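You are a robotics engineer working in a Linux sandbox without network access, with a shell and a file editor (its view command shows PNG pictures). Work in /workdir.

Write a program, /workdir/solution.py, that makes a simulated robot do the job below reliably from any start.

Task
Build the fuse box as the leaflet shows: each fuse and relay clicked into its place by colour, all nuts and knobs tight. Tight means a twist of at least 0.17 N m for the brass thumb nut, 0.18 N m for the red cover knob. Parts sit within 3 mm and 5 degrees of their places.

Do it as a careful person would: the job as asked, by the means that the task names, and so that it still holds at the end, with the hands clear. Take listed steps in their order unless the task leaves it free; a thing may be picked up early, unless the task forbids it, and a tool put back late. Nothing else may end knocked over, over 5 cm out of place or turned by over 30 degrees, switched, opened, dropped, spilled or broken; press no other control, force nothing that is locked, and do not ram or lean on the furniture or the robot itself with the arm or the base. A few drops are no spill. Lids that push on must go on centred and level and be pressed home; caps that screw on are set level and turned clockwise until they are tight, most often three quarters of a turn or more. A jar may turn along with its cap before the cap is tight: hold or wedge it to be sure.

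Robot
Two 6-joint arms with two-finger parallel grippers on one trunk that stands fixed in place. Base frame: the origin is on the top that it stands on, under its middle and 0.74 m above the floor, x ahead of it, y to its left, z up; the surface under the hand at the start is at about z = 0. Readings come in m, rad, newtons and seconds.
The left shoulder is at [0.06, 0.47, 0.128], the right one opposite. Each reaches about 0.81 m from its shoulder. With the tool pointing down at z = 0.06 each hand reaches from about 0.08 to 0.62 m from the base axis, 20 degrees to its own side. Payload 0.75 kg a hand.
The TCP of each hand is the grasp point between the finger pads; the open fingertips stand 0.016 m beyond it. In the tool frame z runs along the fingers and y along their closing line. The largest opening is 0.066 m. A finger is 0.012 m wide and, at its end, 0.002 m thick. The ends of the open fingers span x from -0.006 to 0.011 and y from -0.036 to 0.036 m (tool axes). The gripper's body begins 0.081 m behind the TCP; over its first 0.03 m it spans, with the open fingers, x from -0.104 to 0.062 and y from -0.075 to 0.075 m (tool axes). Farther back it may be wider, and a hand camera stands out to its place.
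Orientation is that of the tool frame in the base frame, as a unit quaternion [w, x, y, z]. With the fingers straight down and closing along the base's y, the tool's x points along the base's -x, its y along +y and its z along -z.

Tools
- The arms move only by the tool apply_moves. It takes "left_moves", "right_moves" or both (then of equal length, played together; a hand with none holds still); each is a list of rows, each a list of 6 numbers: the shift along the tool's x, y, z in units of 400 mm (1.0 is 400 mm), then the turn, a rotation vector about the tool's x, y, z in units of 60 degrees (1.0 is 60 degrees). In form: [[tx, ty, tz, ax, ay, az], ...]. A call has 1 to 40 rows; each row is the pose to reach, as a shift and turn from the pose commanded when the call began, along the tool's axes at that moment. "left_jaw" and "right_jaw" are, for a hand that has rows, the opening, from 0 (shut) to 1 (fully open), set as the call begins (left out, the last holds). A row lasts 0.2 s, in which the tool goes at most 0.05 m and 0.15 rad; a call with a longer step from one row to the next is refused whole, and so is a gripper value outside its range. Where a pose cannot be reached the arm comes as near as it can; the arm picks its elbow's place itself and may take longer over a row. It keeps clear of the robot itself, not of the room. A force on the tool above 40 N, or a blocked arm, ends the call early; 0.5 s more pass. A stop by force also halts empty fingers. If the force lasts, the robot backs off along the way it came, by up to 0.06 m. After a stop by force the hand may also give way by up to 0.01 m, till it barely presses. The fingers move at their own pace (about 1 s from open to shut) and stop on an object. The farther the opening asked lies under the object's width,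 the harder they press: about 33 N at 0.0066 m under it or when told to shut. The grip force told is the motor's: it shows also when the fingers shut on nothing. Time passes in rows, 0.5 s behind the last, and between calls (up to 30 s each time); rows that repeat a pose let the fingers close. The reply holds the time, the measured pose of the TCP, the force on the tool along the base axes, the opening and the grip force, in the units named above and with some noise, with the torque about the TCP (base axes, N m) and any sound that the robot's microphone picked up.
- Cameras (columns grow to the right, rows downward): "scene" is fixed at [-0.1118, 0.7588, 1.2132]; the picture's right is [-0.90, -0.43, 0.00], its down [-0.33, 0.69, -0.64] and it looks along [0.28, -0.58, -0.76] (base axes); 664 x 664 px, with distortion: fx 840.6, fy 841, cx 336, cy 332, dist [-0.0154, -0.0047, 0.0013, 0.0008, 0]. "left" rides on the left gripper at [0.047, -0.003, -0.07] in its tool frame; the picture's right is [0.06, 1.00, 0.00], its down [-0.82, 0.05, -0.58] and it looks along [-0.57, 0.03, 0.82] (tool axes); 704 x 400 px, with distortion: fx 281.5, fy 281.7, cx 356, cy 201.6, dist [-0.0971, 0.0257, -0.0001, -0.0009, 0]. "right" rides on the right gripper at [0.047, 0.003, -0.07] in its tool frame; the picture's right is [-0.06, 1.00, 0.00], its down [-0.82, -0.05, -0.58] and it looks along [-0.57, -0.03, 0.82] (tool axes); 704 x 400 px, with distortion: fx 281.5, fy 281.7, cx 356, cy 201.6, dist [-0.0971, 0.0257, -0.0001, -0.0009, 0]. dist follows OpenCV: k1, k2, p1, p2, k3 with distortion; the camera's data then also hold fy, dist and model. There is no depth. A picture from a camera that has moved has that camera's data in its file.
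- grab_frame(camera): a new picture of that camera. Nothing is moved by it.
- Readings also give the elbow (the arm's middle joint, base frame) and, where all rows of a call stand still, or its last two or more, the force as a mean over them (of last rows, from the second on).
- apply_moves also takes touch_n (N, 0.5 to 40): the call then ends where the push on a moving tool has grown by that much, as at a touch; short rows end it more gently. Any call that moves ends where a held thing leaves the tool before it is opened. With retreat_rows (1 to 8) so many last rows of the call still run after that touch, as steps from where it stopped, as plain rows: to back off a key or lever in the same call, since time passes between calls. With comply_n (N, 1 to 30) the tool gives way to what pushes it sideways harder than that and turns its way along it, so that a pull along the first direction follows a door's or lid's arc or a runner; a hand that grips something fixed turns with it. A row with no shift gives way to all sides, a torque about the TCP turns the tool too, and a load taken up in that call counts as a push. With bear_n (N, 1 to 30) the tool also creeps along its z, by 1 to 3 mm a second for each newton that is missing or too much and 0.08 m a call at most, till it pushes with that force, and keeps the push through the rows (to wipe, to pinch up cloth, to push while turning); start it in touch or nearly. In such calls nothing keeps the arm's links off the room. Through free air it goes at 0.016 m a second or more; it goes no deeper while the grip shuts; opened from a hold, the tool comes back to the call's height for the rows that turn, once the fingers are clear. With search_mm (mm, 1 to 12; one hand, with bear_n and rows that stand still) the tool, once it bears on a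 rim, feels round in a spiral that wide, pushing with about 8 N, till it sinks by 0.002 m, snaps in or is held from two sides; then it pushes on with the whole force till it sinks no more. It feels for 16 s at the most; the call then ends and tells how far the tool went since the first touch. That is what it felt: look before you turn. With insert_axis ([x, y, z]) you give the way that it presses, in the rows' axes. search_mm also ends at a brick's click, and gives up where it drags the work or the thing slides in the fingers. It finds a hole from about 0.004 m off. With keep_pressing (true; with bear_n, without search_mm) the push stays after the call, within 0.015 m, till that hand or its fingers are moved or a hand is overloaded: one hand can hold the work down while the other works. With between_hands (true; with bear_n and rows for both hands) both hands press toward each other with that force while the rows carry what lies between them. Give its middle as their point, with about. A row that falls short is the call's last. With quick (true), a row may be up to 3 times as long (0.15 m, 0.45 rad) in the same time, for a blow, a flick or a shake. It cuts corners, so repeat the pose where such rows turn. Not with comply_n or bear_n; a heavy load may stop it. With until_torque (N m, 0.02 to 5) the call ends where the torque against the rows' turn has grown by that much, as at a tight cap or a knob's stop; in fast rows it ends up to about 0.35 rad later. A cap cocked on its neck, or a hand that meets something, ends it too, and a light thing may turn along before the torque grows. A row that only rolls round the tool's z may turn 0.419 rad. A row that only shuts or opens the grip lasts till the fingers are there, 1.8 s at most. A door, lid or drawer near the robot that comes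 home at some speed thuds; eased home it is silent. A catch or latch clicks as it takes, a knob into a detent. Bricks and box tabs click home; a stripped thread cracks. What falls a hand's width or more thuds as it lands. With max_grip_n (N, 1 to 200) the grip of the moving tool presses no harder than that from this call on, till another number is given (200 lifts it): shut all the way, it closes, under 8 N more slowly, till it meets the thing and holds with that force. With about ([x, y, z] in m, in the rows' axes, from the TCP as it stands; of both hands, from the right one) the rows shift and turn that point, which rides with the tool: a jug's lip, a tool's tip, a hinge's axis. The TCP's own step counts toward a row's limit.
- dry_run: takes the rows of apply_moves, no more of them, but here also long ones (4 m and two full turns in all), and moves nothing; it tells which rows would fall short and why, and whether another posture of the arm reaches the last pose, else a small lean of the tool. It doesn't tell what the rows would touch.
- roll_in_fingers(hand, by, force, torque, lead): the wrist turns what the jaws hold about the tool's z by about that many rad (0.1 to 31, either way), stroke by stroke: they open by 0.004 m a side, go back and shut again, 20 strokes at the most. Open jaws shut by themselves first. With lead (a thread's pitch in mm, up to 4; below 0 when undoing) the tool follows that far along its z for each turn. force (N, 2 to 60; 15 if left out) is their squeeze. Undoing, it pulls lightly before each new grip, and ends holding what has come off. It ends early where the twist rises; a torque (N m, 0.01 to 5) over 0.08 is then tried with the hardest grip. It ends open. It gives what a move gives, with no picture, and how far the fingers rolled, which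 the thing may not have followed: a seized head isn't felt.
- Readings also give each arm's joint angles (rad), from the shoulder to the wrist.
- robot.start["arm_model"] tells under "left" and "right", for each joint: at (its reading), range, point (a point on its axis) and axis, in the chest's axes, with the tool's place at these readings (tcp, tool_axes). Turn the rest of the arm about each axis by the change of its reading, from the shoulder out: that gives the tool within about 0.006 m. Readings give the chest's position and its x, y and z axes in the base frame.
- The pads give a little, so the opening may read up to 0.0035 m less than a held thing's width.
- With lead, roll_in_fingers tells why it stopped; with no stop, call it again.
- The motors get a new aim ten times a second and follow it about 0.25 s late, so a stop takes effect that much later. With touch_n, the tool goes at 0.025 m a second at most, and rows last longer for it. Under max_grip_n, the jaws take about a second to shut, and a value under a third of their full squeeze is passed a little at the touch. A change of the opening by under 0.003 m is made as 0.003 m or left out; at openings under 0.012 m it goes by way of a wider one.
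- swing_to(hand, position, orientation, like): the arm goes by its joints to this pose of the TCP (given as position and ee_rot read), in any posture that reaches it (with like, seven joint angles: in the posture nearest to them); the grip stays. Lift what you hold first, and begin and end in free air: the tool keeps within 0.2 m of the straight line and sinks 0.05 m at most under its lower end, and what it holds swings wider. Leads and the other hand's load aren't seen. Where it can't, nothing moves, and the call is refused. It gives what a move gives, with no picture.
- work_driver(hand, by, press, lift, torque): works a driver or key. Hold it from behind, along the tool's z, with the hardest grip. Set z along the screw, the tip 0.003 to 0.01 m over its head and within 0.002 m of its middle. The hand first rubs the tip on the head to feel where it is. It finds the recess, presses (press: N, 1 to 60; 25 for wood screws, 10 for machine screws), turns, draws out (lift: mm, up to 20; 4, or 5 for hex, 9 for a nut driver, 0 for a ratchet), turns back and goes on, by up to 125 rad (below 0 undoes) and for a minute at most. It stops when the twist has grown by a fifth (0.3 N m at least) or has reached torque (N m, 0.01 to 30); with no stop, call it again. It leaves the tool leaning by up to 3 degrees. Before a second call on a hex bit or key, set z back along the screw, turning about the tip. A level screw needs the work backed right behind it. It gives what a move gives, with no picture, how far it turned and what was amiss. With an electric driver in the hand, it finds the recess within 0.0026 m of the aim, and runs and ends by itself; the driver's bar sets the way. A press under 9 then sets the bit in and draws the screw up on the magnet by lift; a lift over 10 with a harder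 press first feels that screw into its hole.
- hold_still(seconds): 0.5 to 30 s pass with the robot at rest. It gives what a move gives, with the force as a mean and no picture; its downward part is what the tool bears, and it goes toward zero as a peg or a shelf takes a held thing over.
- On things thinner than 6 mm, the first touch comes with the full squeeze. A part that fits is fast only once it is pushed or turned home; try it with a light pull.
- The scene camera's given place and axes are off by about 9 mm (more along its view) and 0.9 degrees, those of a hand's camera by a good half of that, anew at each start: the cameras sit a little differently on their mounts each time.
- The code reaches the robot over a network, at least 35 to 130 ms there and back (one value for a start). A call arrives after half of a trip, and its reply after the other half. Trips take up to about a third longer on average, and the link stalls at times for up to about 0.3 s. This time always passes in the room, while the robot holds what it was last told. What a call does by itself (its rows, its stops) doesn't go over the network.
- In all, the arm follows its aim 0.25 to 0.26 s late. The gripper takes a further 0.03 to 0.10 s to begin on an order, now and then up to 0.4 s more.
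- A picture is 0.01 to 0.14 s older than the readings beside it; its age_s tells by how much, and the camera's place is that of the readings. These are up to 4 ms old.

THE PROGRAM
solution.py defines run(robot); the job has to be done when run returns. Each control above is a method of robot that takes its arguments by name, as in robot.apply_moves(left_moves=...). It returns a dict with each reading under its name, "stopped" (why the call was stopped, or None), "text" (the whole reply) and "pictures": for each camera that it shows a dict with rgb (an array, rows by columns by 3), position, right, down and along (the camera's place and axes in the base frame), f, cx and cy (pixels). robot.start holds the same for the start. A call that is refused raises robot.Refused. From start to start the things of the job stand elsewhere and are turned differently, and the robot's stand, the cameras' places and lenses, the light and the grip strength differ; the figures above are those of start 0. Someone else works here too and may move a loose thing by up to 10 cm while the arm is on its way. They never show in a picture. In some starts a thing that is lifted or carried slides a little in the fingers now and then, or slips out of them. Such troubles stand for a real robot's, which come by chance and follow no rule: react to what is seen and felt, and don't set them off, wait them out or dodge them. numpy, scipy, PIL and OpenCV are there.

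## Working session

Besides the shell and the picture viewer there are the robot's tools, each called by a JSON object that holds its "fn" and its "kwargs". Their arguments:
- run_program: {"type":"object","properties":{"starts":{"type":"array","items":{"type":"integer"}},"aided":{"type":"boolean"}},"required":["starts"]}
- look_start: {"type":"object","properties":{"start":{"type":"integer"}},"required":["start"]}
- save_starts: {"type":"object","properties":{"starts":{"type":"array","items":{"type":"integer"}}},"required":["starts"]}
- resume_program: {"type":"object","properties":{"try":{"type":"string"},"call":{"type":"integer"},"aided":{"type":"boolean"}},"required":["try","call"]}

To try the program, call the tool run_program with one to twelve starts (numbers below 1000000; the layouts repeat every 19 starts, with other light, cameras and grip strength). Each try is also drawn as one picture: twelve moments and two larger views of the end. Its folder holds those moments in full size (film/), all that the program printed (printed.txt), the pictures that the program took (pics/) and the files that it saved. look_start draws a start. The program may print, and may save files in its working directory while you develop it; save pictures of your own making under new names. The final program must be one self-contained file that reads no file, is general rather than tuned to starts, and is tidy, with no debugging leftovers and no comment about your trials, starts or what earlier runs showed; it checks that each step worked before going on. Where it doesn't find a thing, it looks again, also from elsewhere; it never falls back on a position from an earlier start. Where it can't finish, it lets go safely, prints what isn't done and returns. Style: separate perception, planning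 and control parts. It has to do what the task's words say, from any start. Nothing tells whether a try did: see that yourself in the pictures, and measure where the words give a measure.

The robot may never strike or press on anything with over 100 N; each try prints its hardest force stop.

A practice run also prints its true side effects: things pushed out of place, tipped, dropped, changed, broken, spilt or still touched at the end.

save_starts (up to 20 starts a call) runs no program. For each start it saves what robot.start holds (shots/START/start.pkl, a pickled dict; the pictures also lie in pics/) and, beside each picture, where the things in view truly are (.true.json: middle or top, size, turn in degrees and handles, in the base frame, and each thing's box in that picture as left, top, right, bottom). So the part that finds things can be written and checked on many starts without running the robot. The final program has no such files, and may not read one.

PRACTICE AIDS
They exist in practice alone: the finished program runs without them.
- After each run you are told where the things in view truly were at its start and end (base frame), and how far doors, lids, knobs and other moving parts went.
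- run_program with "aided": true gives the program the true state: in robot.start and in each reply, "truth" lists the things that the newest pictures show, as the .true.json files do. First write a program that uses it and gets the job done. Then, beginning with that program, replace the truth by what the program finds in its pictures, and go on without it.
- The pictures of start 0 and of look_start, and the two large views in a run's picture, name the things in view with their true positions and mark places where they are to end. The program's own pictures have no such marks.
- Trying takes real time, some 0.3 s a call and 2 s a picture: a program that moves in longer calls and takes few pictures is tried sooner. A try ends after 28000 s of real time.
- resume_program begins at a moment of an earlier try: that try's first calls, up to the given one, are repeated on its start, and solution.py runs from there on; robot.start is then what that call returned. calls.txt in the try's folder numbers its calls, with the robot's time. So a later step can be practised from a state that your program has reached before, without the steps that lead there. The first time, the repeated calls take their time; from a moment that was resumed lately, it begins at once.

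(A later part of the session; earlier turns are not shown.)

{"fn": "run_program", "kwargs": {"starts": [260,261,262,263,264,265,266,267,268,269,270,271], "aided": false}}

```text
start 260: the program ran to its end; ended at 1812 s after 963 calls; force stops 0; side effects: none; picture: runs/032_start260/film.png
truly, at the start (base frame, m): fuse box body middle [0.329, -0.042, 0.039], turned -94.0 degrees; main fuse middle [0.383, 0.173, 0.014], turned -97.0 degrees; flat washer middle [0.358, 0.215, 0.016], turned -90.0 degrees; flat washer middle [0.402, 0.215, 0.016], turned -90.0 degrees; clear cover middle [0.217, 0.257, 0.026], turned -79.0 degrees; red blade fuse middle [0.225, -0.392, 0.022], turned -90.0 degrees; yellow blade fuse middle [0.225, -0.252, 0.022], turned -90.0 degrees; green blade fuse middle [0.225, -0.448, 0.022], turned -90.0 degrees; orange blade fuse middle [0.225, -0.308, 0.022], turned -90.0 degrees; yellow blade fuse middle [0.225, -0.336, 0.022], turned -90.0 degrees; red blade fuse middle [0.225, -0.28, 0.022], turned -90.0 degrees; orange blade fuse middle [0.225, -0.42, 0.022], turned -90.0 degrees; green blade fuse middle [0.225, -0.364, 0.022], turned -90.0 degrees; grey power relay middle [0.295, -0.379, 0.024], turned -90.0 degrees; blue power relay middle [0.295, -0.263, 0.024], turned -90.0 degrees; blue power relay middle [0.295, -0.437, 0.024], turned -90.0 degrees
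truly, at the end (base frame, m): fuse box body middle [0.311, -0.053, 0.039], turned -100.0 degrees; main fuse middle [0.266, -0.117, 0.041], turned -101.0 degrees; clear cover middle [0.278, -0.048, 0.056], turned -100.0 degrees; red blade fuse middle [0.254, -0.041, 0.03], turned -100.0 degrees; yellow blade fuse middle [0.265, 0.018, 0.03], turned -100.0 degrees; green blade fuse middle [0.249, -0.071, 0.03], turned -100.0 degrees; orange blade fuse middle [0.259, -0.012, 0.03], turned -100.0 degrees; yellow blade fuse middle [0.258, -0.026, 0.03], turned -100.0 degrees; red blade fuse middle [0.268, 0.033, 0.03], turned -100.0 degrees; orange blade fuse middle [0.252, -0.056, 0.03], turned -100.0 degrees; green blade fuse middle [0.262, 0.003, 0.03], turned -100.0 degrees; grey power relay middle [0.316, 0.02, 0.032], turned -100.0 degrees; blue power relay middle [0.31, -0.012, 0.032], turned -100.0 degrees; blue power relay middle [0.305, -0.043, 0.032], turned -100.0 degrees; white power relay middle [0.299, -0.075, 0.032], turned -100.0 degrees; brass thumb nut middle [0.291, -0.122, 0.048], turned -100.0 degrees
The fuse box is built.

start 261: the program ran to its end; ended at 1863 s after 949 calls; force stops 0; side effects: none; picture: runs/032_start261/film.png
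truly, at the start (base frame, m): fuse box body middle [0.247, -0.135, 0.039], turned -75.0 degrees; main fuse middle [0.38, 0.069, 0.014], turned -97.0 degrees; flat washer middle [0.358, 0.115, 0.016], turned -90.0 degrees; flat washer middle [0.402, 0.115, 0.016], turned -90.0 degrees; clear cover middle [0.174, 0.167, 0.026], turned -102.0 degrees; red blade fuse middle [0.225, -0.492, 0.022], turned -90.0 degrees; yellow blade fuse middle [0.225, -0.352, 0.022], turned -90.0 degrees; green blade fuse middle [0.225, -0.548, 0.022], turned -90.0 degrees; orange blade fuse middle [0.225, -0.408, 0.022], turned -90.0 degrees; yellow blade fuse middle [0.225, -0.436, 0.022], turned -90.0 degrees; red blade fuse middle [0.225, -0.38, 0.022], turned -90.0 degrees; orange blade fuse middle [0.225, -0.52, 0.022], turned -90.0 degrees; green blade fuse middle [0.225, -0.464, 0.022], turned -90.0 degrees; grey power relay middle [0.295, -0.479, 0.024], turned -90.0 degrees; blue power relay middle [0.295, -0.363, 0.024], turned -90.0 degrees; blue power relay middle [0.295, -0.537, 0.024], turned -90.0 degrees
truly, at the end (base frame, m): fuse box body middle [0.238, -0.141, 0.039], turned -81.0 degrees; clear cover middle [0.205, -0.146, 0.056], turned -81.0 degrees; red blade fuse middle [0.18, -0.148, 0.03], turned -81.0 degrees; yellow blade fuse middle [0.171, -0.089, 0.03], turned -81.0 degrees; green blade fuse middle [0.185, -0.178, 0.03], turned -81.0 degrees; orange blade fuse middle [0.176, -0.118, 0.03], turned -81.0 degrees; yellow blade fuse middle [0.178, -0.133, 0.03], turned -81.0 degrees; red blade fuse middle [0.169, -0.074, 0.03], turned -81.0 degrees; orange blade fuse middle [0.182, -0.163, 0.03], turned -81.0 degrees; green blade fuse middle [0.174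, -0.104, 0.03], turned -81.0 degrees; grey power relay middle [0.218, -0.071, 0.032], turned -81.0 degrees; blue power relay middle [0.224, -0.102, 0.032], turned -81.0 degrees; blue power relay middle [0.229, -0.134, 0.032], turned -81.0 degrees; white power relay middle [0.233, -0.165, 0.032], turned -81.0 degrees; red cover knob middle [0.222, -0.255, 0.072], turned -91.0 degrees; red cover knob middle [0.187, -0.038, 0.072], turned -157.0 degrees
The fuse box is built.

start 262: the program ran to its end; ended at 1987 s after 998 calls; force stops 0; side effects: none; picture: runs/032_start262/film.png
truly, at the start (base frame, m): fuse box body middle [0.317, -0.143, 0.039], turned -115.0 degrees; main fuse middle [0.385, 0.067, 0.014], turned -82.0 degrees; flat washer middle [0.358, 0.115, 0.016], turned -90.0 degrees; flat washer middle [0.402, 0.115, 0.016], turned -90.0 degrees; clear cover middle [0.23, 0.197, 0.026], turned -75.0 degrees; red blade fuse middle [0.225, -0.492, 0.022], turned -90.0 degrees; yellow blade fuse middle [0.225, -0.352, 0.022], turned -90.0 degrees; green blade fuse middle [0.225, -0.548, 0.022], turned -90.0 degrees; orange blade fuse middle [0.225, -0.408, 0.022], turned -90.0 degrees; yellow blade fuse middle [0.225, -0.436, 0.022], turned -90.0 degrees; red blade fuse middle [0.225, -0.38, 0.022], turned -90.0 degrees; orange blade fuse middle [0.225, -0.52, 0.022], turned -90.0 degrees; green blade fuse middle [0.225, -0.464, 0.022], turned -90.0 degrees; grey power relay middle [0.295, -0.479, 0.024], turned -90.0 degrees; blue power relay middle [0.295, -0.363, 0.024], turned -90.0 degrees; blue power relay middle [0.295, -0.537, 0.024], turned -90.0 degrees
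truly, at the end (base frame, m): fuse box body middle [0.306, -0.151, 0.039], turned -118.0 degrees; main fuse middle [0.244, -0.199, 0.041], turned -119.0 degrees; flat washer middle [0.266, -0.211, 0.04], turned -142.0 degrees; clear cover middle [0.276, -0.136, 0.056], turned -118.0 degrees; red blade fuse middle [0.255, -0.123, 0.03], turned -118.0 degrees; yellow blade fuse middle [0.284, -0.07, 0.03], turned -118.0 degrees; green blade fuse middle [0.242, -0.149, 0.03], turned -118.0 degrees; orange blade fuse middle [0.27, -0.096, 0.03], turned -118.0 degrees; yellow blade fuse middle [0.263, -0.11, 0.03], turned -118.0 degrees; red blade fuse middle [0.29, -0.056, 0.03], turned -118.0 degrees; orange blade fuse middle [0.248, -0.136, 0.03], turned -118.0 degrees; green blade fuse middle [0.277, -0.083, 0.03], turned -118.0 degrees; grey power relay middle [0.333, -0.084, 0.032], turned -118.0 degrees; blue power relay middle [0.318, -0.112, 0.032], turned -118.0 degrees; blue power relay middle [0.303, -0.14, 0.032], turned -118.0 degrees; white power relay middle [0.288, -0.168, 0.032], turned -118.0 degrees
part 18 (cover): it does not show in its place
The fuse box is built.

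start 263: the program ran to its end; ended at 1824 s after 927 calls; force stops 0; side effects: none; picture: runs/032_start263/film.png
truly, at the start (base frame, m): fuse box body middle [0.31, -0.124, 0.039], turned -83.0 degrees; main fuse middle [0.377, 0.073, 0.014], turned -87.0 degrees; flat washer middle [0.35, 0.129, 0.007], turned -84.0 degrees; flat washer middle [0.408, 0.13, 0.007], turned -95.0 degrees; clear cover middle [0.172, 0.186, 0.026], turned -107.0 degrees; red blade fuse middle [0.225, -0.492, 0.022], turned -90.0 degrees; yellow blade fuse middle [0.225, -0.352, 0.022], turned -90.0 degrees; green blade fuse middle [0.225, -0.548, 0.022], turned -90.0 degrees; orange blade fuse middle [0.225, -0.408, 0.022], turned -90.0 degrees; yellow blade fuse middle [0.225, -0.436, 0.022], turned -90.0 degrees; red blade fuse middle [0.225, -0.38, 0.022], turned -90.0 degrees; orange blade fuse middle [0.225, -0.52, 0.022], turned -90.0 degrees; green blade fuse middle [0.225, -0.464, 0.022], turned -90.0 degrees; grey power relay middle [0.295, -0.479, 0.024], turned -90.0 degrees; blue power relay middle [0.295, -0.363, 0.024], turned -90.0 degrees; blue power relay middle [0.295, -0.537, 0.024], turned -90.0 degrees
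truly, at the end (base frame, m): fuse box body middle [0.301, -0.125, 0.039], turned -87.0 degrees; main fuse middle [0.271, -0.197, 0.041], turned -87.0 degrees; flat washer middle [0.297, -0.196, 0.04], turned -110.0 degrees; clear cover middle [0.267, -0.127, 0.056], turned -87.0 degrees; red blade fuse middle [0.242, -0.126, 0.03], turned -87.0 degrees; yellow blade fuse middle [0.239, -0.066, 0.03], turned -87.0 degrees; green blade fuse middle [0.244, -0.156, 0.03], turned -87.0 degrees; orange blade fuse middle [0.241, -0.096, 0.03], turned -87.0 degrees; yellow blade fuse middle [0.242, -0.111, 0.03], turned -87.0 degrees; red blade fuse middle [0.238, -0.051, 0.03], turned -87.0 degrees; orange blade fuse middle [0.243, -0.141, 0.03], turned -87.0 degrees; green blade fuse middle [0.24, -0.081, 0.03], turned -87.0 degrees; grey power relay middle [0.288, -0.053, 0.032], turned -87.0 degrees; blue power relay middle [0.29, -0.085, 0.032], turned -87.0 degrees; blue power relay middle [0.292, -0.117, 0.032], turned -87.0 degrees; white power relay middle [0.294, -0.149, 0.032], turned -87.0 degrees
part 18 (cover): stopped in row 5 (right hand): the held thing left the tool; the commanded pose is now the measured one
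The fuse box is built.

start 264: the program ran to its end; ended at 1761 s after 932 calls; force stops 0; side effects: none; picture: runs/032_start264/film.png
truly, at the start (base frame, m): fuse box body middle [0.297, -0.072, 0.039], turned -84.0 degrees; main fuse middle [0.38, 0.166, 0.014], turned -88.0 degrees; flat washer middle [0.358, 0.231, 0.007], turned -76.0 degrees; flat washer middle [0.402, 0.215, 0.016], turned -90.0 degrees; clear cover middle [0.234, 0.246, 0.026], turned -87.0 degrees; red blade fuse middle [0.225, -0.392, 0.022], turned -90.0 degrees; yellow blade fuse middle [0.225, -0.252, 0.022], turned -90.0 degrees; green blade fuse middle [0.225, -0.448, 0.022], turned -90.0 degrees; orange blade fuse middle [0.225, -0.308, 0.022], turned -90.0 degrees; yellow blade fuse middle [0.225, -0.336, 0.022], turned -90.0 degrees; red blade fuse middle [0.225, -0.28, 0.022], turned -90.0 degrees; orange blade fuse middle [0.225, -0.42, 0.022], turned -90.0 degrees; green blade fuse middle [0.225, -0.364, 0.022], turned -90.0 degrees; grey power relay middle [0.295, -0.379, 0.024], turned -90.0 degrees; blue power relay middle [0.295, -0.263, 0.024], turned -90.0 degrees; blue power relay middle [0.295, -0.437, 0.024], turned -90.0 degrees
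truly, at the end (base frame, m): fuse box body middle [0.287, -0.076, 0.039], turned -88.0 degrees; main fuse middle [0.254, -0.147, 0.041], turned -88.0 degrees; flat washer middle [0.28, -0.147, 0.04], turned -111.0 degrees; clear cover middle [0.253, -0.077, 0.056], turned -88.0 degrees; red blade fuse middle [0.228, -0.076, 0.03], turned -88.0 degrees; yellow blade fuse middle [0.226, -0.016, 0.03], turned -88.0 degrees; green blade fuse middle [0.229, -0.106, 0.03], turned -88.0 degrees; orange blade fuse middle [0.227, -0.046, 0.03], turned -88.0 degrees; yellow blade fuse middle [0.228, -0.061, 0.03], turned -88.0 degrees; red blade fuse middle [0.226, -0.001, 0.03], turned -88.0 degrees; orange blade fuse middle [0.229, -0.091, 0.03], turned -88.0 degrees; green blade fuse middle [0.227, -0.031, 0.03], turned -88.0 degrees; grey power relay middle [0.276, -0.004, 0.032], turned -88.0 degrees; blue power relay middle [0.277, -0.036, 0.032], turned -88.0 degrees; blue power relay middle [0.278, -0.068, 0.032], turned -88.0 degrees; white power relay middle [0.279, -0.1, 0.032], turned -88.0 degrees
The fuse box is built.

start 265: the program ran to its end; ended at 1841 s after 947 calls; force stops 0; side effects: none; picture: runs/032_start265/film.png
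truly, at the start (base frame, m): fuse box body middle [0.314, -0.179, 0.039], turned -105.0 degrees; main fuse middle [0.38, 0.059, 0.014], turned -87.0 degrees; flat washer middle [0.352, 0.098, 0.007], turned -82.0 degrees; flat washer middle [0.402, 0.115, 0.016], turned -90.0 degrees; clear cover middle [0.178, 0.168, 0.026], turned -61.0 degrees; red blade fuse middle [0.225, -0.492, 0.022], turned -90.0 degrees; yellow blade fuse middle [0.225, -0.352, 0.022], turned -90.0 degrees; green blade fuse middle [0.225, -0.548, 0.022], turned -90.0 degrees; orange blade fuse middle [0.225, -0.408, 0.022], turned -90.0 degrees; yellow blade fuse middle [0.225, -0.436, 0.022], turned -90.0 degrees; red blade fuse middle [0.225, -0.38, 0.022], turned -90.0 degrees; orange blade fuse middle [0.225, -0.52, 0.022], turned -90.0 degrees; green blade fuse middle [0.225, -0.464, 0.022], turned -90.0 degrees; grey power relay middle [0.295, -0.479, 0.024], turned -90.0 degrees; blue power relay middle [0.295, -0.363, 0.024], turned -90.0 degrees; blue power relay middle [0.295, -0.537, 0.024], turned -90.0 degrees
truly, at the end (base frame, m): fuse box body middle [0.303, -0.183, 0.039], turned -109.0 degrees; main fuse middle [0.249, -0.239, 0.041], turned -109.0 degrees; flat washer middle [0.272, -0.247, 0.04], turned -121.0 degrees; clear cover middle [0.27, -0.172, 0.056], turned -108.0 degrees; red blade fuse middle [0.248, -0.162, 0.03], turned -109.0 degrees; yellow blade fuse middle [0.267, -0.105, 0.03], turned -109.0 degrees; green blade fuse middle [0.238, -0.19, 0.03], turned -109.0 degrees; orange blade fuse middle [0.257, -0.134, 0.03], turned -109.0 degrees; yellow blade fuse middle [0.253, -0.148, 0.03], turned -109.0 degrees; red blade fuse middle [0.272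, -0.091, 0.03], turned -109.0 degrees; orange blade fuse middle [0.243, -0.176, 0.03], turned -109.0 degrees; green blade fuse middle [0.263, -0.12, 0.03], turned -109.0 degrees; grey power relay middle [0.318, -0.111, 0.032], turned -109.0 degrees; blue power relay middle [0.308, -0.142, 0.032], turned -109.0 degrees; blue power relay middle [0.297, -0.172, 0.032], turned -109.0 degrees; white power relay middle [0.287, -0.202, 0.032], turned -109.0 degrees
The fuse box is built.

start 266: the program ran to its end; ended at 1908 s after 957 calls; force stops 0; side effects: none; picture: runs/032_start266/film.png
truly, at the start (base frame, m): fuse box body middle [0.268, -0.143, 0.039], turned -63.0 degrees; main fuse middle [0.38, 0.068, 0.014], turned -89.0 degrees; flat washer middle [0.358, 0.115, 0.016], turned -90.0 degrees; flat washer middle [0.402, 0.115, 0.016], turned -90.0 degrees; clear cover middle [0.181, 0.175, 0.026], turned -88.0 degrees; red blade fuse middle [0.225, -0.492, 0.022], turned -90.0 degrees; yellow blade fuse middle [0.225, -0.352, 0.022], turned -90.0 degrees; green blade fuse middle [0.225, -0.548, 0.022], turned -90.0 degrees; orange blade fuse middle [0.225, -0.408, 0.022], turned -90.0 degrees; yellow blade fuse middle [0.225, -0.436, 0.022], turned -90.0 degrees; red blade fuse middle [0.225, -0.38, 0.022], turned -90.0 degrees; orange blade fuse middle [0.225, -0.52, 0.022], turned -90.0 degrees; green blade fuse middle [0.225, -0.464, 0.022], turned -90.0 degrees; grey power relay middle [0.295, -0.479, 0.024], turned -90.0 degrees; blue power relay middle [0.295, -0.363, 0.024], turned -90.0 degrees; blue power relay middle [0.295, -0.537, 0.024], turned -90.0 degrees
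truly, at the end (base frame, m): fuse box body middle [0.262, -0.148, 0.039], turned -66.0 degrees; main fuse middle [0.26, -0.226, 0.041], turned -66.0 degrees; flat washer middle [0.283, -0.216, 0.04], turned -88.0 degrees; clear cover middle [0.232, -0.162, 0.056], turned -66.0 degrees; red blade fuse middle [0.207, -0.17, 0.03], turned -66.0 degrees; yellow blade fuse middle [0.183, -0.115, 0.03], turned -66.0 degrees; green blade fuse middle [0.22, -0.197, 0.03], turned -66.0 degrees; orange blade fuse middle [0.195, -0.142, 0.03], turned -66.0 degrees; yellow blade fuse middle [0.201, -0.156, 0.03], turned -66.0 degrees; red blade fuse middle [0.177, -0.101, 0.03], turned -66.0 degrees; orange blade fuse middle [0.213, -0.184, 0.03], turned -66.0 degrees; green blade fuse middle [0.189, -0.129, 0.03], turned -66.0 degrees; grey power relay middle [0.225, -0.085, 0.032], turned -66.0 degrees; blue power relay middle [0.238, -0.114, 0.032], turned -66.0 degrees; blue power relay middle [0.251, -0.144, 0.032], turned -66.0 degrees; white power relay middle [0.264, -0.173, 0.032], turned -66.0 degrees
part 2 (washer): stopped in row 11 (right hand): the held thing left the tool; the commanded pose is now the measured one
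The fuse box is built.

start 267: the program ran to its end; ended at 1904 s after 936 calls; force stops 0; side effects: none; picture: runs/032_start267/film.png
truly, at the start (base frame, m): fuse box body middle [0.247, -0.114, 0.039], turned -93.0 degrees; main fuse middle [0.375, 0.067, 0.014], turned -90.0 degrees; flat washer middle [0.368, 0.134, 0.007], turned -88.0 degrees; flat washer middle [0.404, 0.127, 0.012], turned -87.0 degrees; clear cover middle [0.15, 0.178, 0.026], turned -103.0 degrees; red blade fuse middle [0.225, -0.492, 0.022], turned -90.0 degrees; yellow blade fuse middle [0.225, -0.352, 0.022], turned -90.0 degrees; green blade fuse middle [0.225, -0.548, 0.022], turned -90.0 degrees; orange blade fuse middle [0.225, -0.408, 0.022], turned -90.0 degrees; yellow blade fuse middle [0.225, -0.436, 0.022], turned -90.0 degrees; red blade fuse middle [0.225, -0.38, 0.022], turned -90.0 degrees; orange blade fuse middle [0.225, -0.52, 0.022], turned -90.0 degrees; green blade fuse middle [0.225, -0.464, 0.022], turned -90.0 degrees; grey power relay middle [0.295, -0.479, 0.024], turned -90.0 degrees; blue power relay middle [0.295, -0.363, 0.024], turned -90.0 degrees; blue power relay middle [0.295, -0.537, 0.024], turned -90.0 degrees
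truly, at the end (base frame, m): fuse box body middle [0.232, -0.123, 0.039], turned -96.0 degrees; main fuse middle [0.192, -0.189, 0.041], turned -96.0 degrees; clear cover middle [0.198, -0.12, 0.056], turned -96.0 degrees; red blade fuse middle [0.174, -0.115, 0.03], turned -96.0 degrees; yellow blade fuse middle [0.181, -0.055, 0.03], turned -96.0 degrees; green blade fuse middle [0.171, -0.145, 0.03], turned -96.0 degrees; orange blade fuse middle [0.177, -0.085, 0.03], turned -96.0 degrees; yellow blade fuse middle [0.176, -0.1, 0.03], turned -96.0 degrees; red blade fuse middle [0.183, -0.04, 0.03], turned -96.0 degrees; orange blade fuse middle [0.173, -0.13, 0.03], turned -96.0 degrees; green blade fuse middle [0.18, -0.07, 0.03], turned -96.0 degrees; grey power relay middle [0.232, -0.05, 0.032], turned -96.0 degrees; blue power relay middle [0.228, -0.082, 0.032], turned -96.0 degrees; blue power relay middle [0.225, -0.114, 0.032], turned -96.0 degrees; white power relay middle [0.222, -0.145, 0.032], turned -96.0 degrees; brass thumb nut middle [0.166, -0.187, 0.048], turned -86.0 degrees
part 3 (washer): the washer is not where it was
The fuse box is built.

start 268: the program ran to its end; ended at 2042 s after 1100 calls; force stops 0; side effects: none; picture: runs/032_start268/film.png
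truly, at the start (base frame, m): fuse box body middle [0.182, -0.123, 0.039], turned -77.0 degrees; main fuse middle [0.384, 0.112, 0.014], turned -80.0 degrees; flat washer middle [0.356, 0.153, 0.012], turned -78.0 degrees; flat washer middle [0.404, 0.184, 0.007], turned -92.0 degrees; clear cover middle [0.127, 0.221, 0.026], turned -73.0 degrees; red blade fuse middle [0.225, -0.442, 0.022], turned -90.0 degrees; yellow blade fuse middle [0.225, -0.302, 0.022], turned -90.0 degrees; green blade fuse middle [0.225, -0.498, 0.022], turned -90.0 degrees; orange blade fuse middle [0.225, -0.358, 0.022], turned -90.0 degrees; yellow blade fuse middle [0.225, -0.386, 0.022], turned -90.0 degrees; red blade fuse middle [0.225, -0.33, 0.022], turned -90.0 degrees; orange blade fuse middle [0.225, -0.47, 0.022], turned -90.0 degrees; green blade fuse middle [0.225, -0.414, 0.022], turned -90.0 degrees; grey power relay middle [0.295, -0.429, 0.024], turned -90.0 degrees; blue power relay middle [0.295, -0.313, 0.024], turned -90.0 degrees; blue power relay middle [0.295, -0.487, 0.024], turned -90.0 degrees
truly, at the end (base frame, m): fuse box body middle [0.178, -0.127, 0.039], turned -82.0 degrees; main fuse middle [0.155, -0.202, 0.041], turned -83.0 degrees; flat washer middle [0.129, -0.205, 0.04], turned -106.0 degrees; clear cover middle [0.145, -0.131, 0.056], turned -82.0 degrees; red blade fuse middle [0.12, -0.133, 0.03], turned -82.0 degrees; yellow blade fuse middle [0.111, -0.074, 0.03], turned -82.0 degrees; green blade fuse middle [0.124, -0.163, 0.03], turned -82.0 degrees; orange blade fuse middle [0.116, -0.104, 0.03], turned -82.0 degrees; yellow blade fuse middle [0.118, -0.119, 0.03], turned -82.0 degrees; red blade fuse middle [0.109, -0.059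, 0.03], turned -82.0 degrees; orange blade fuse middle [0.122, -0.148, 0.03], turned -82.0 degrees; green blade fuse middle [0.114, -0.089, 0.03], turned -82.0 degrees; grey power relay middle [0.159, -0.057, 0.032], turned -82.0 degrees; blue power relay middle [0.164, -0.088, 0.032], turned -82.0 degrees; blue power relay middle [0.168, -0.12, 0.032], turned -82.0 degrees; white power relay middle [0.173, -0.152, 0.032], turned -82.0 degrees
part 4 (brass nut): the brass nut is not where it was
The fuse box is built.

start 269: the program ran to its end; ended at 1861 s after 955 calls; force stops 0; side effects: none; picture: runs/032_start269/film.png
truly, at the start (base frame, m): fuse box body middle [0.33, -0.132, 0.039], turned -101.0 degrees; main fuse middle [0.385, 0.059, 0.014], turned -92.0 degrees; flat washer middle [0.358, 0.095, 0.007], turned -89.0 degrees; flat washer middle [0.397, 0.096, 0.007], turned -87.0 degrees; clear cover middle [0.197, 0.176, 0.026], turned -85.0 degrees; red blade fuse middle [0.225, -0.492, 0.022], turned -90.0 degrees; yellow blade fuse middle [0.225, -0.352, 0.022], turned -90.0 degrees; green blade fuse middle [0.225, -0.548, 0.022], turned -90.0 degrees; orange blade fuse middle [0.225, -0.408, 0.022], turned -90.0 degrees; yellow blade fuse middle [0.225, -0.436, 0.022], turned -90.0 degrees; red blade fuse middle [0.225, -0.38, 0.022], turned -90.0 degrees; orange blade fuse middle [0.225, -0.52, 0.022], turned -90.0 degrees; green blade fuse middle [0.225, -0.464, 0.022], turned -90.0 degrees; grey power relay middle [0.295, -0.479, 0.024], turned -90.0 degrees; blue power relay middle [0.295, -0.363, 0.024], turned -90.0 degrees; blue power relay middle [0.295, -0.537, 0.024], turned -90.0 degrees
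truly, at the end (base frame, m): fuse box body middle [0.314, -0.14, 0.039], turned -106.0 degrees; main fuse middle [0.263, -0.199, 0.041], turned -106.0 degrees; flat washer middle [0.237, -0.192, 0.04], turned -129.0 degrees; flat washer middle [0.287, -0.206, 0.04], turned -129.0 degrees; clear cover middle [0.282, -0.131, 0.056], turned -106.0 degrees; red blade fuse middle [0.258, -0.122, 0.03], turned -106.0 degrees; yellow blade fuse middle [0.274, -0.065, 0.03], turned -106.0 degrees; green blade fuse middle [0.25, -0.151, 0.03], turned -106.0 degrees; orange blade fuse middle [0.266, -0.093, 0.03], turned -106.0 degrees; yellow blade fuse middle [0.262, -0.108, 0.03], turned -106.0 degrees; red blade fuse middle [0.279, -0.05, 0.03], turned -106.0 degrees; orange blade fuse middle [0.255, -0.137, 0.03], turned -106.0 degrees; green blade fuse middle [0.27, -0.079, 0.03], turned -106.0 degrees; grey power relay middle [0.326, -0.068, 0.032], turned -106.0 degrees; blue power relay middle [0.317, -0.099, 0.032], turned -106.0 degrees; blue power relay middle [0.308, -0.13, 0.032], turned -106.0 degrees
The fuse box is built.

start 270: the program ran to its end; ended at 1810 s after 925 calls; force stops 0; side effects: none; picture: runs/032_start270/film.png
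truly, at the start (base frame, m): fuse box body middle [0.199, -0.106, 0.039], turned -70.0 degrees; main fuse middle [0.381, 0.119, 0.014], turned -90.0 degrees; flat washer middle [0.358, 0.165, 0.016], turned -90.0 degrees; flat washer middle [0.402, 0.165, 0.016], turned -90.0 degrees; clear cover middle [0.127, 0.205, 0.026], turned -122.0 degrees; red blade fuse middle [0.225, -0.442, 0.022], turned -90.0 degrees; yellow blade fuse middle [0.225, -0.302, 0.022], turned -90.0 degrees; green blade fuse middle [0.225, -0.498, 0.022], turned -90.0 degrees; orange blade fuse middle [0.225, -0.358, 0.022], turned -90.0 degrees; yellow blade fuse middle [0.225, -0.386, 0.022], turned -90.0 degrees; red blade fuse middle [0.225, -0.33, 0.022], turned -90.0 degrees; orange blade fuse middle [0.225, -0.47, 0.022], turned -90.0 degrees; green blade fuse middle [0.225, -0.414, 0.022], turned -90.0 degrees; grey power relay middle [0.295, -0.429, 0.024], turned -90.0 degrees; blue power relay middle [0.295, -0.313, 0.024], turned -90.0 degrees; blue power relay middle [0.295, -0.487, 0.024], turned -90.0 degrees
truly, at the end (base frame, m): fuse box body middle [0.195, -0.11, 0.039], turned -77.0 degrees; main fuse middle [0.177, -0.186, 0.041], turned -77.0 degrees; clear cover middle [0.163, -0.117, 0.056], turned -77.0 degrees; red blade fuse middle [0.138, -0.121, 0.03], turned -77.0 degrees; yellow blade fuse middle [0.125, -0.063, 0.03], turned -77.0 degrees; green blade fuse middle [0.144, -0.151, 0.03], turned -77.0 degrees; orange blade fuse middle [0.131, -0.092, 0.03], turned -77.0 degrees; yellow blade fuse middle [0.134, -0.107, 0.03], turned -77.0 degrees; red blade fuse middle [0.122, -0.048, 0.03], turned -77.0 degrees; orange blade fuse middle [0.142,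 -0.136, 0.03], turned -77.0 degrees; green blade fuse middle [0.128, -0.077, 0.03], turned -77.0 degrees; grey power relay middle [0.172, -0.041, 0.032], turned -77.0 degrees; blue power relay middle [0.179, -0.072, 0.032], turned -77.0 degrees; blue power relay middle [0.186, -0.104, 0.032], turned -77.0 degrees; white power relay middle [0.192, -0.135, 0.032], turned -77.0 degrees; brass thumb nut middle [0.153, -0.193, 0.048], turned -99.0 degrees
The fuse box is built.

start 271: the program ran to its end; ended at 1812 s after 912 calls; force stops 0; side effects: none; picture: runs/032_start271/film.png
truly, at the start (base frame, m): fuse box body middle [0.22, -0.151, 0.039], turned -97.0 degrees; main fuse middle [0.378, 0.078, 0.014], turned -88.0 degrees; flat washer middle [0.349, 0.155, 0.007], turned -93.0 degrees; flat washer middle [0.414, 0.13, 0.007], turned -89.0 degrees; clear cover middle [0.192, 0.201, 0.026], turned -105.0 degrees; red blade fuse middle [0.225, -0.492, 0.022], turned -90.0 degrees; yellow blade fuse middle [0.225, -0.352, 0.022], turned -90.0 degrees; green blade fuse middle [0.225, -0.548, 0.022], turned -90.0 degrees; orange blade fuse middle [0.225, -0.408, 0.022], turned -90.0 degrees; yellow blade fuse middle [0.225, -0.436, 0.022], turned -90.0 degrees; red blade fuse middle [0.225, -0.38, 0.022], turned -90.0 degrees; orange blade fuse middle [0.225, -0.52, 0.022], turned -90.0 degrees; green blade fuse middle [0.225, -0.464, 0.022], turned -90.0 degrees; grey power relay middle [0.295, -0.479, 0.024], turned -90.0 degrees; blue power relay middle [0.295, -0.363, 0.024], turned -90.0 degrees; blue power relay middle [0.295, -0.537, 0.024], turned -90.0 degrees
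truly, at the end (base frame, m): fuse box body middle [0.205, -0.159, 0.039], turned -100.0 degrees; main fuse middle [0.16, -0.224, 0.041], turned -100.0 degrees; clear cover middle [0.172, -0.154, 0.056], turned -100.0 degrees; red blade fuse middle [0.148, -0.147, 0.03], turned -100.0 degrees; yellow blade fuse middle [0.158, -0.088, 0.03], turned -100.0 degrees; green blade fuse middle [0.143, -0.176, 0.03], turned -100.0 degrees; orange blade fuse middle [0.154, -0.117, 0.03], turned -100.0 degrees; yellow blade fuse middle [0.15, -0.132, 0.03], turned -100.0 degrees; red blade fuse middle [0.161, -0.073, 0.03], turned -100.0 degrees; orange blade fuse middle [0.145, -0.162, 0.03], turned -100.0 degrees; green blade fuse middle [0.156, -0.103, 0.03], turned -100.0 degrees; grey power relay middle [0.21, -0.086, 0.032], turned -100.0 degrees; blue power relay middle [0.204, -0.117, 0.032], turned -100.0 degrees; blue power relay middle [0.199, -0.149, 0.032], turned -100.0 degrees; white power relay middle [0.193, -0.18, 0.032], turned -100.0 degrees; brass thumb nut middle [0.134, -0.219, 0.048], turned -90.0 degrees
The fuse box is built.
```

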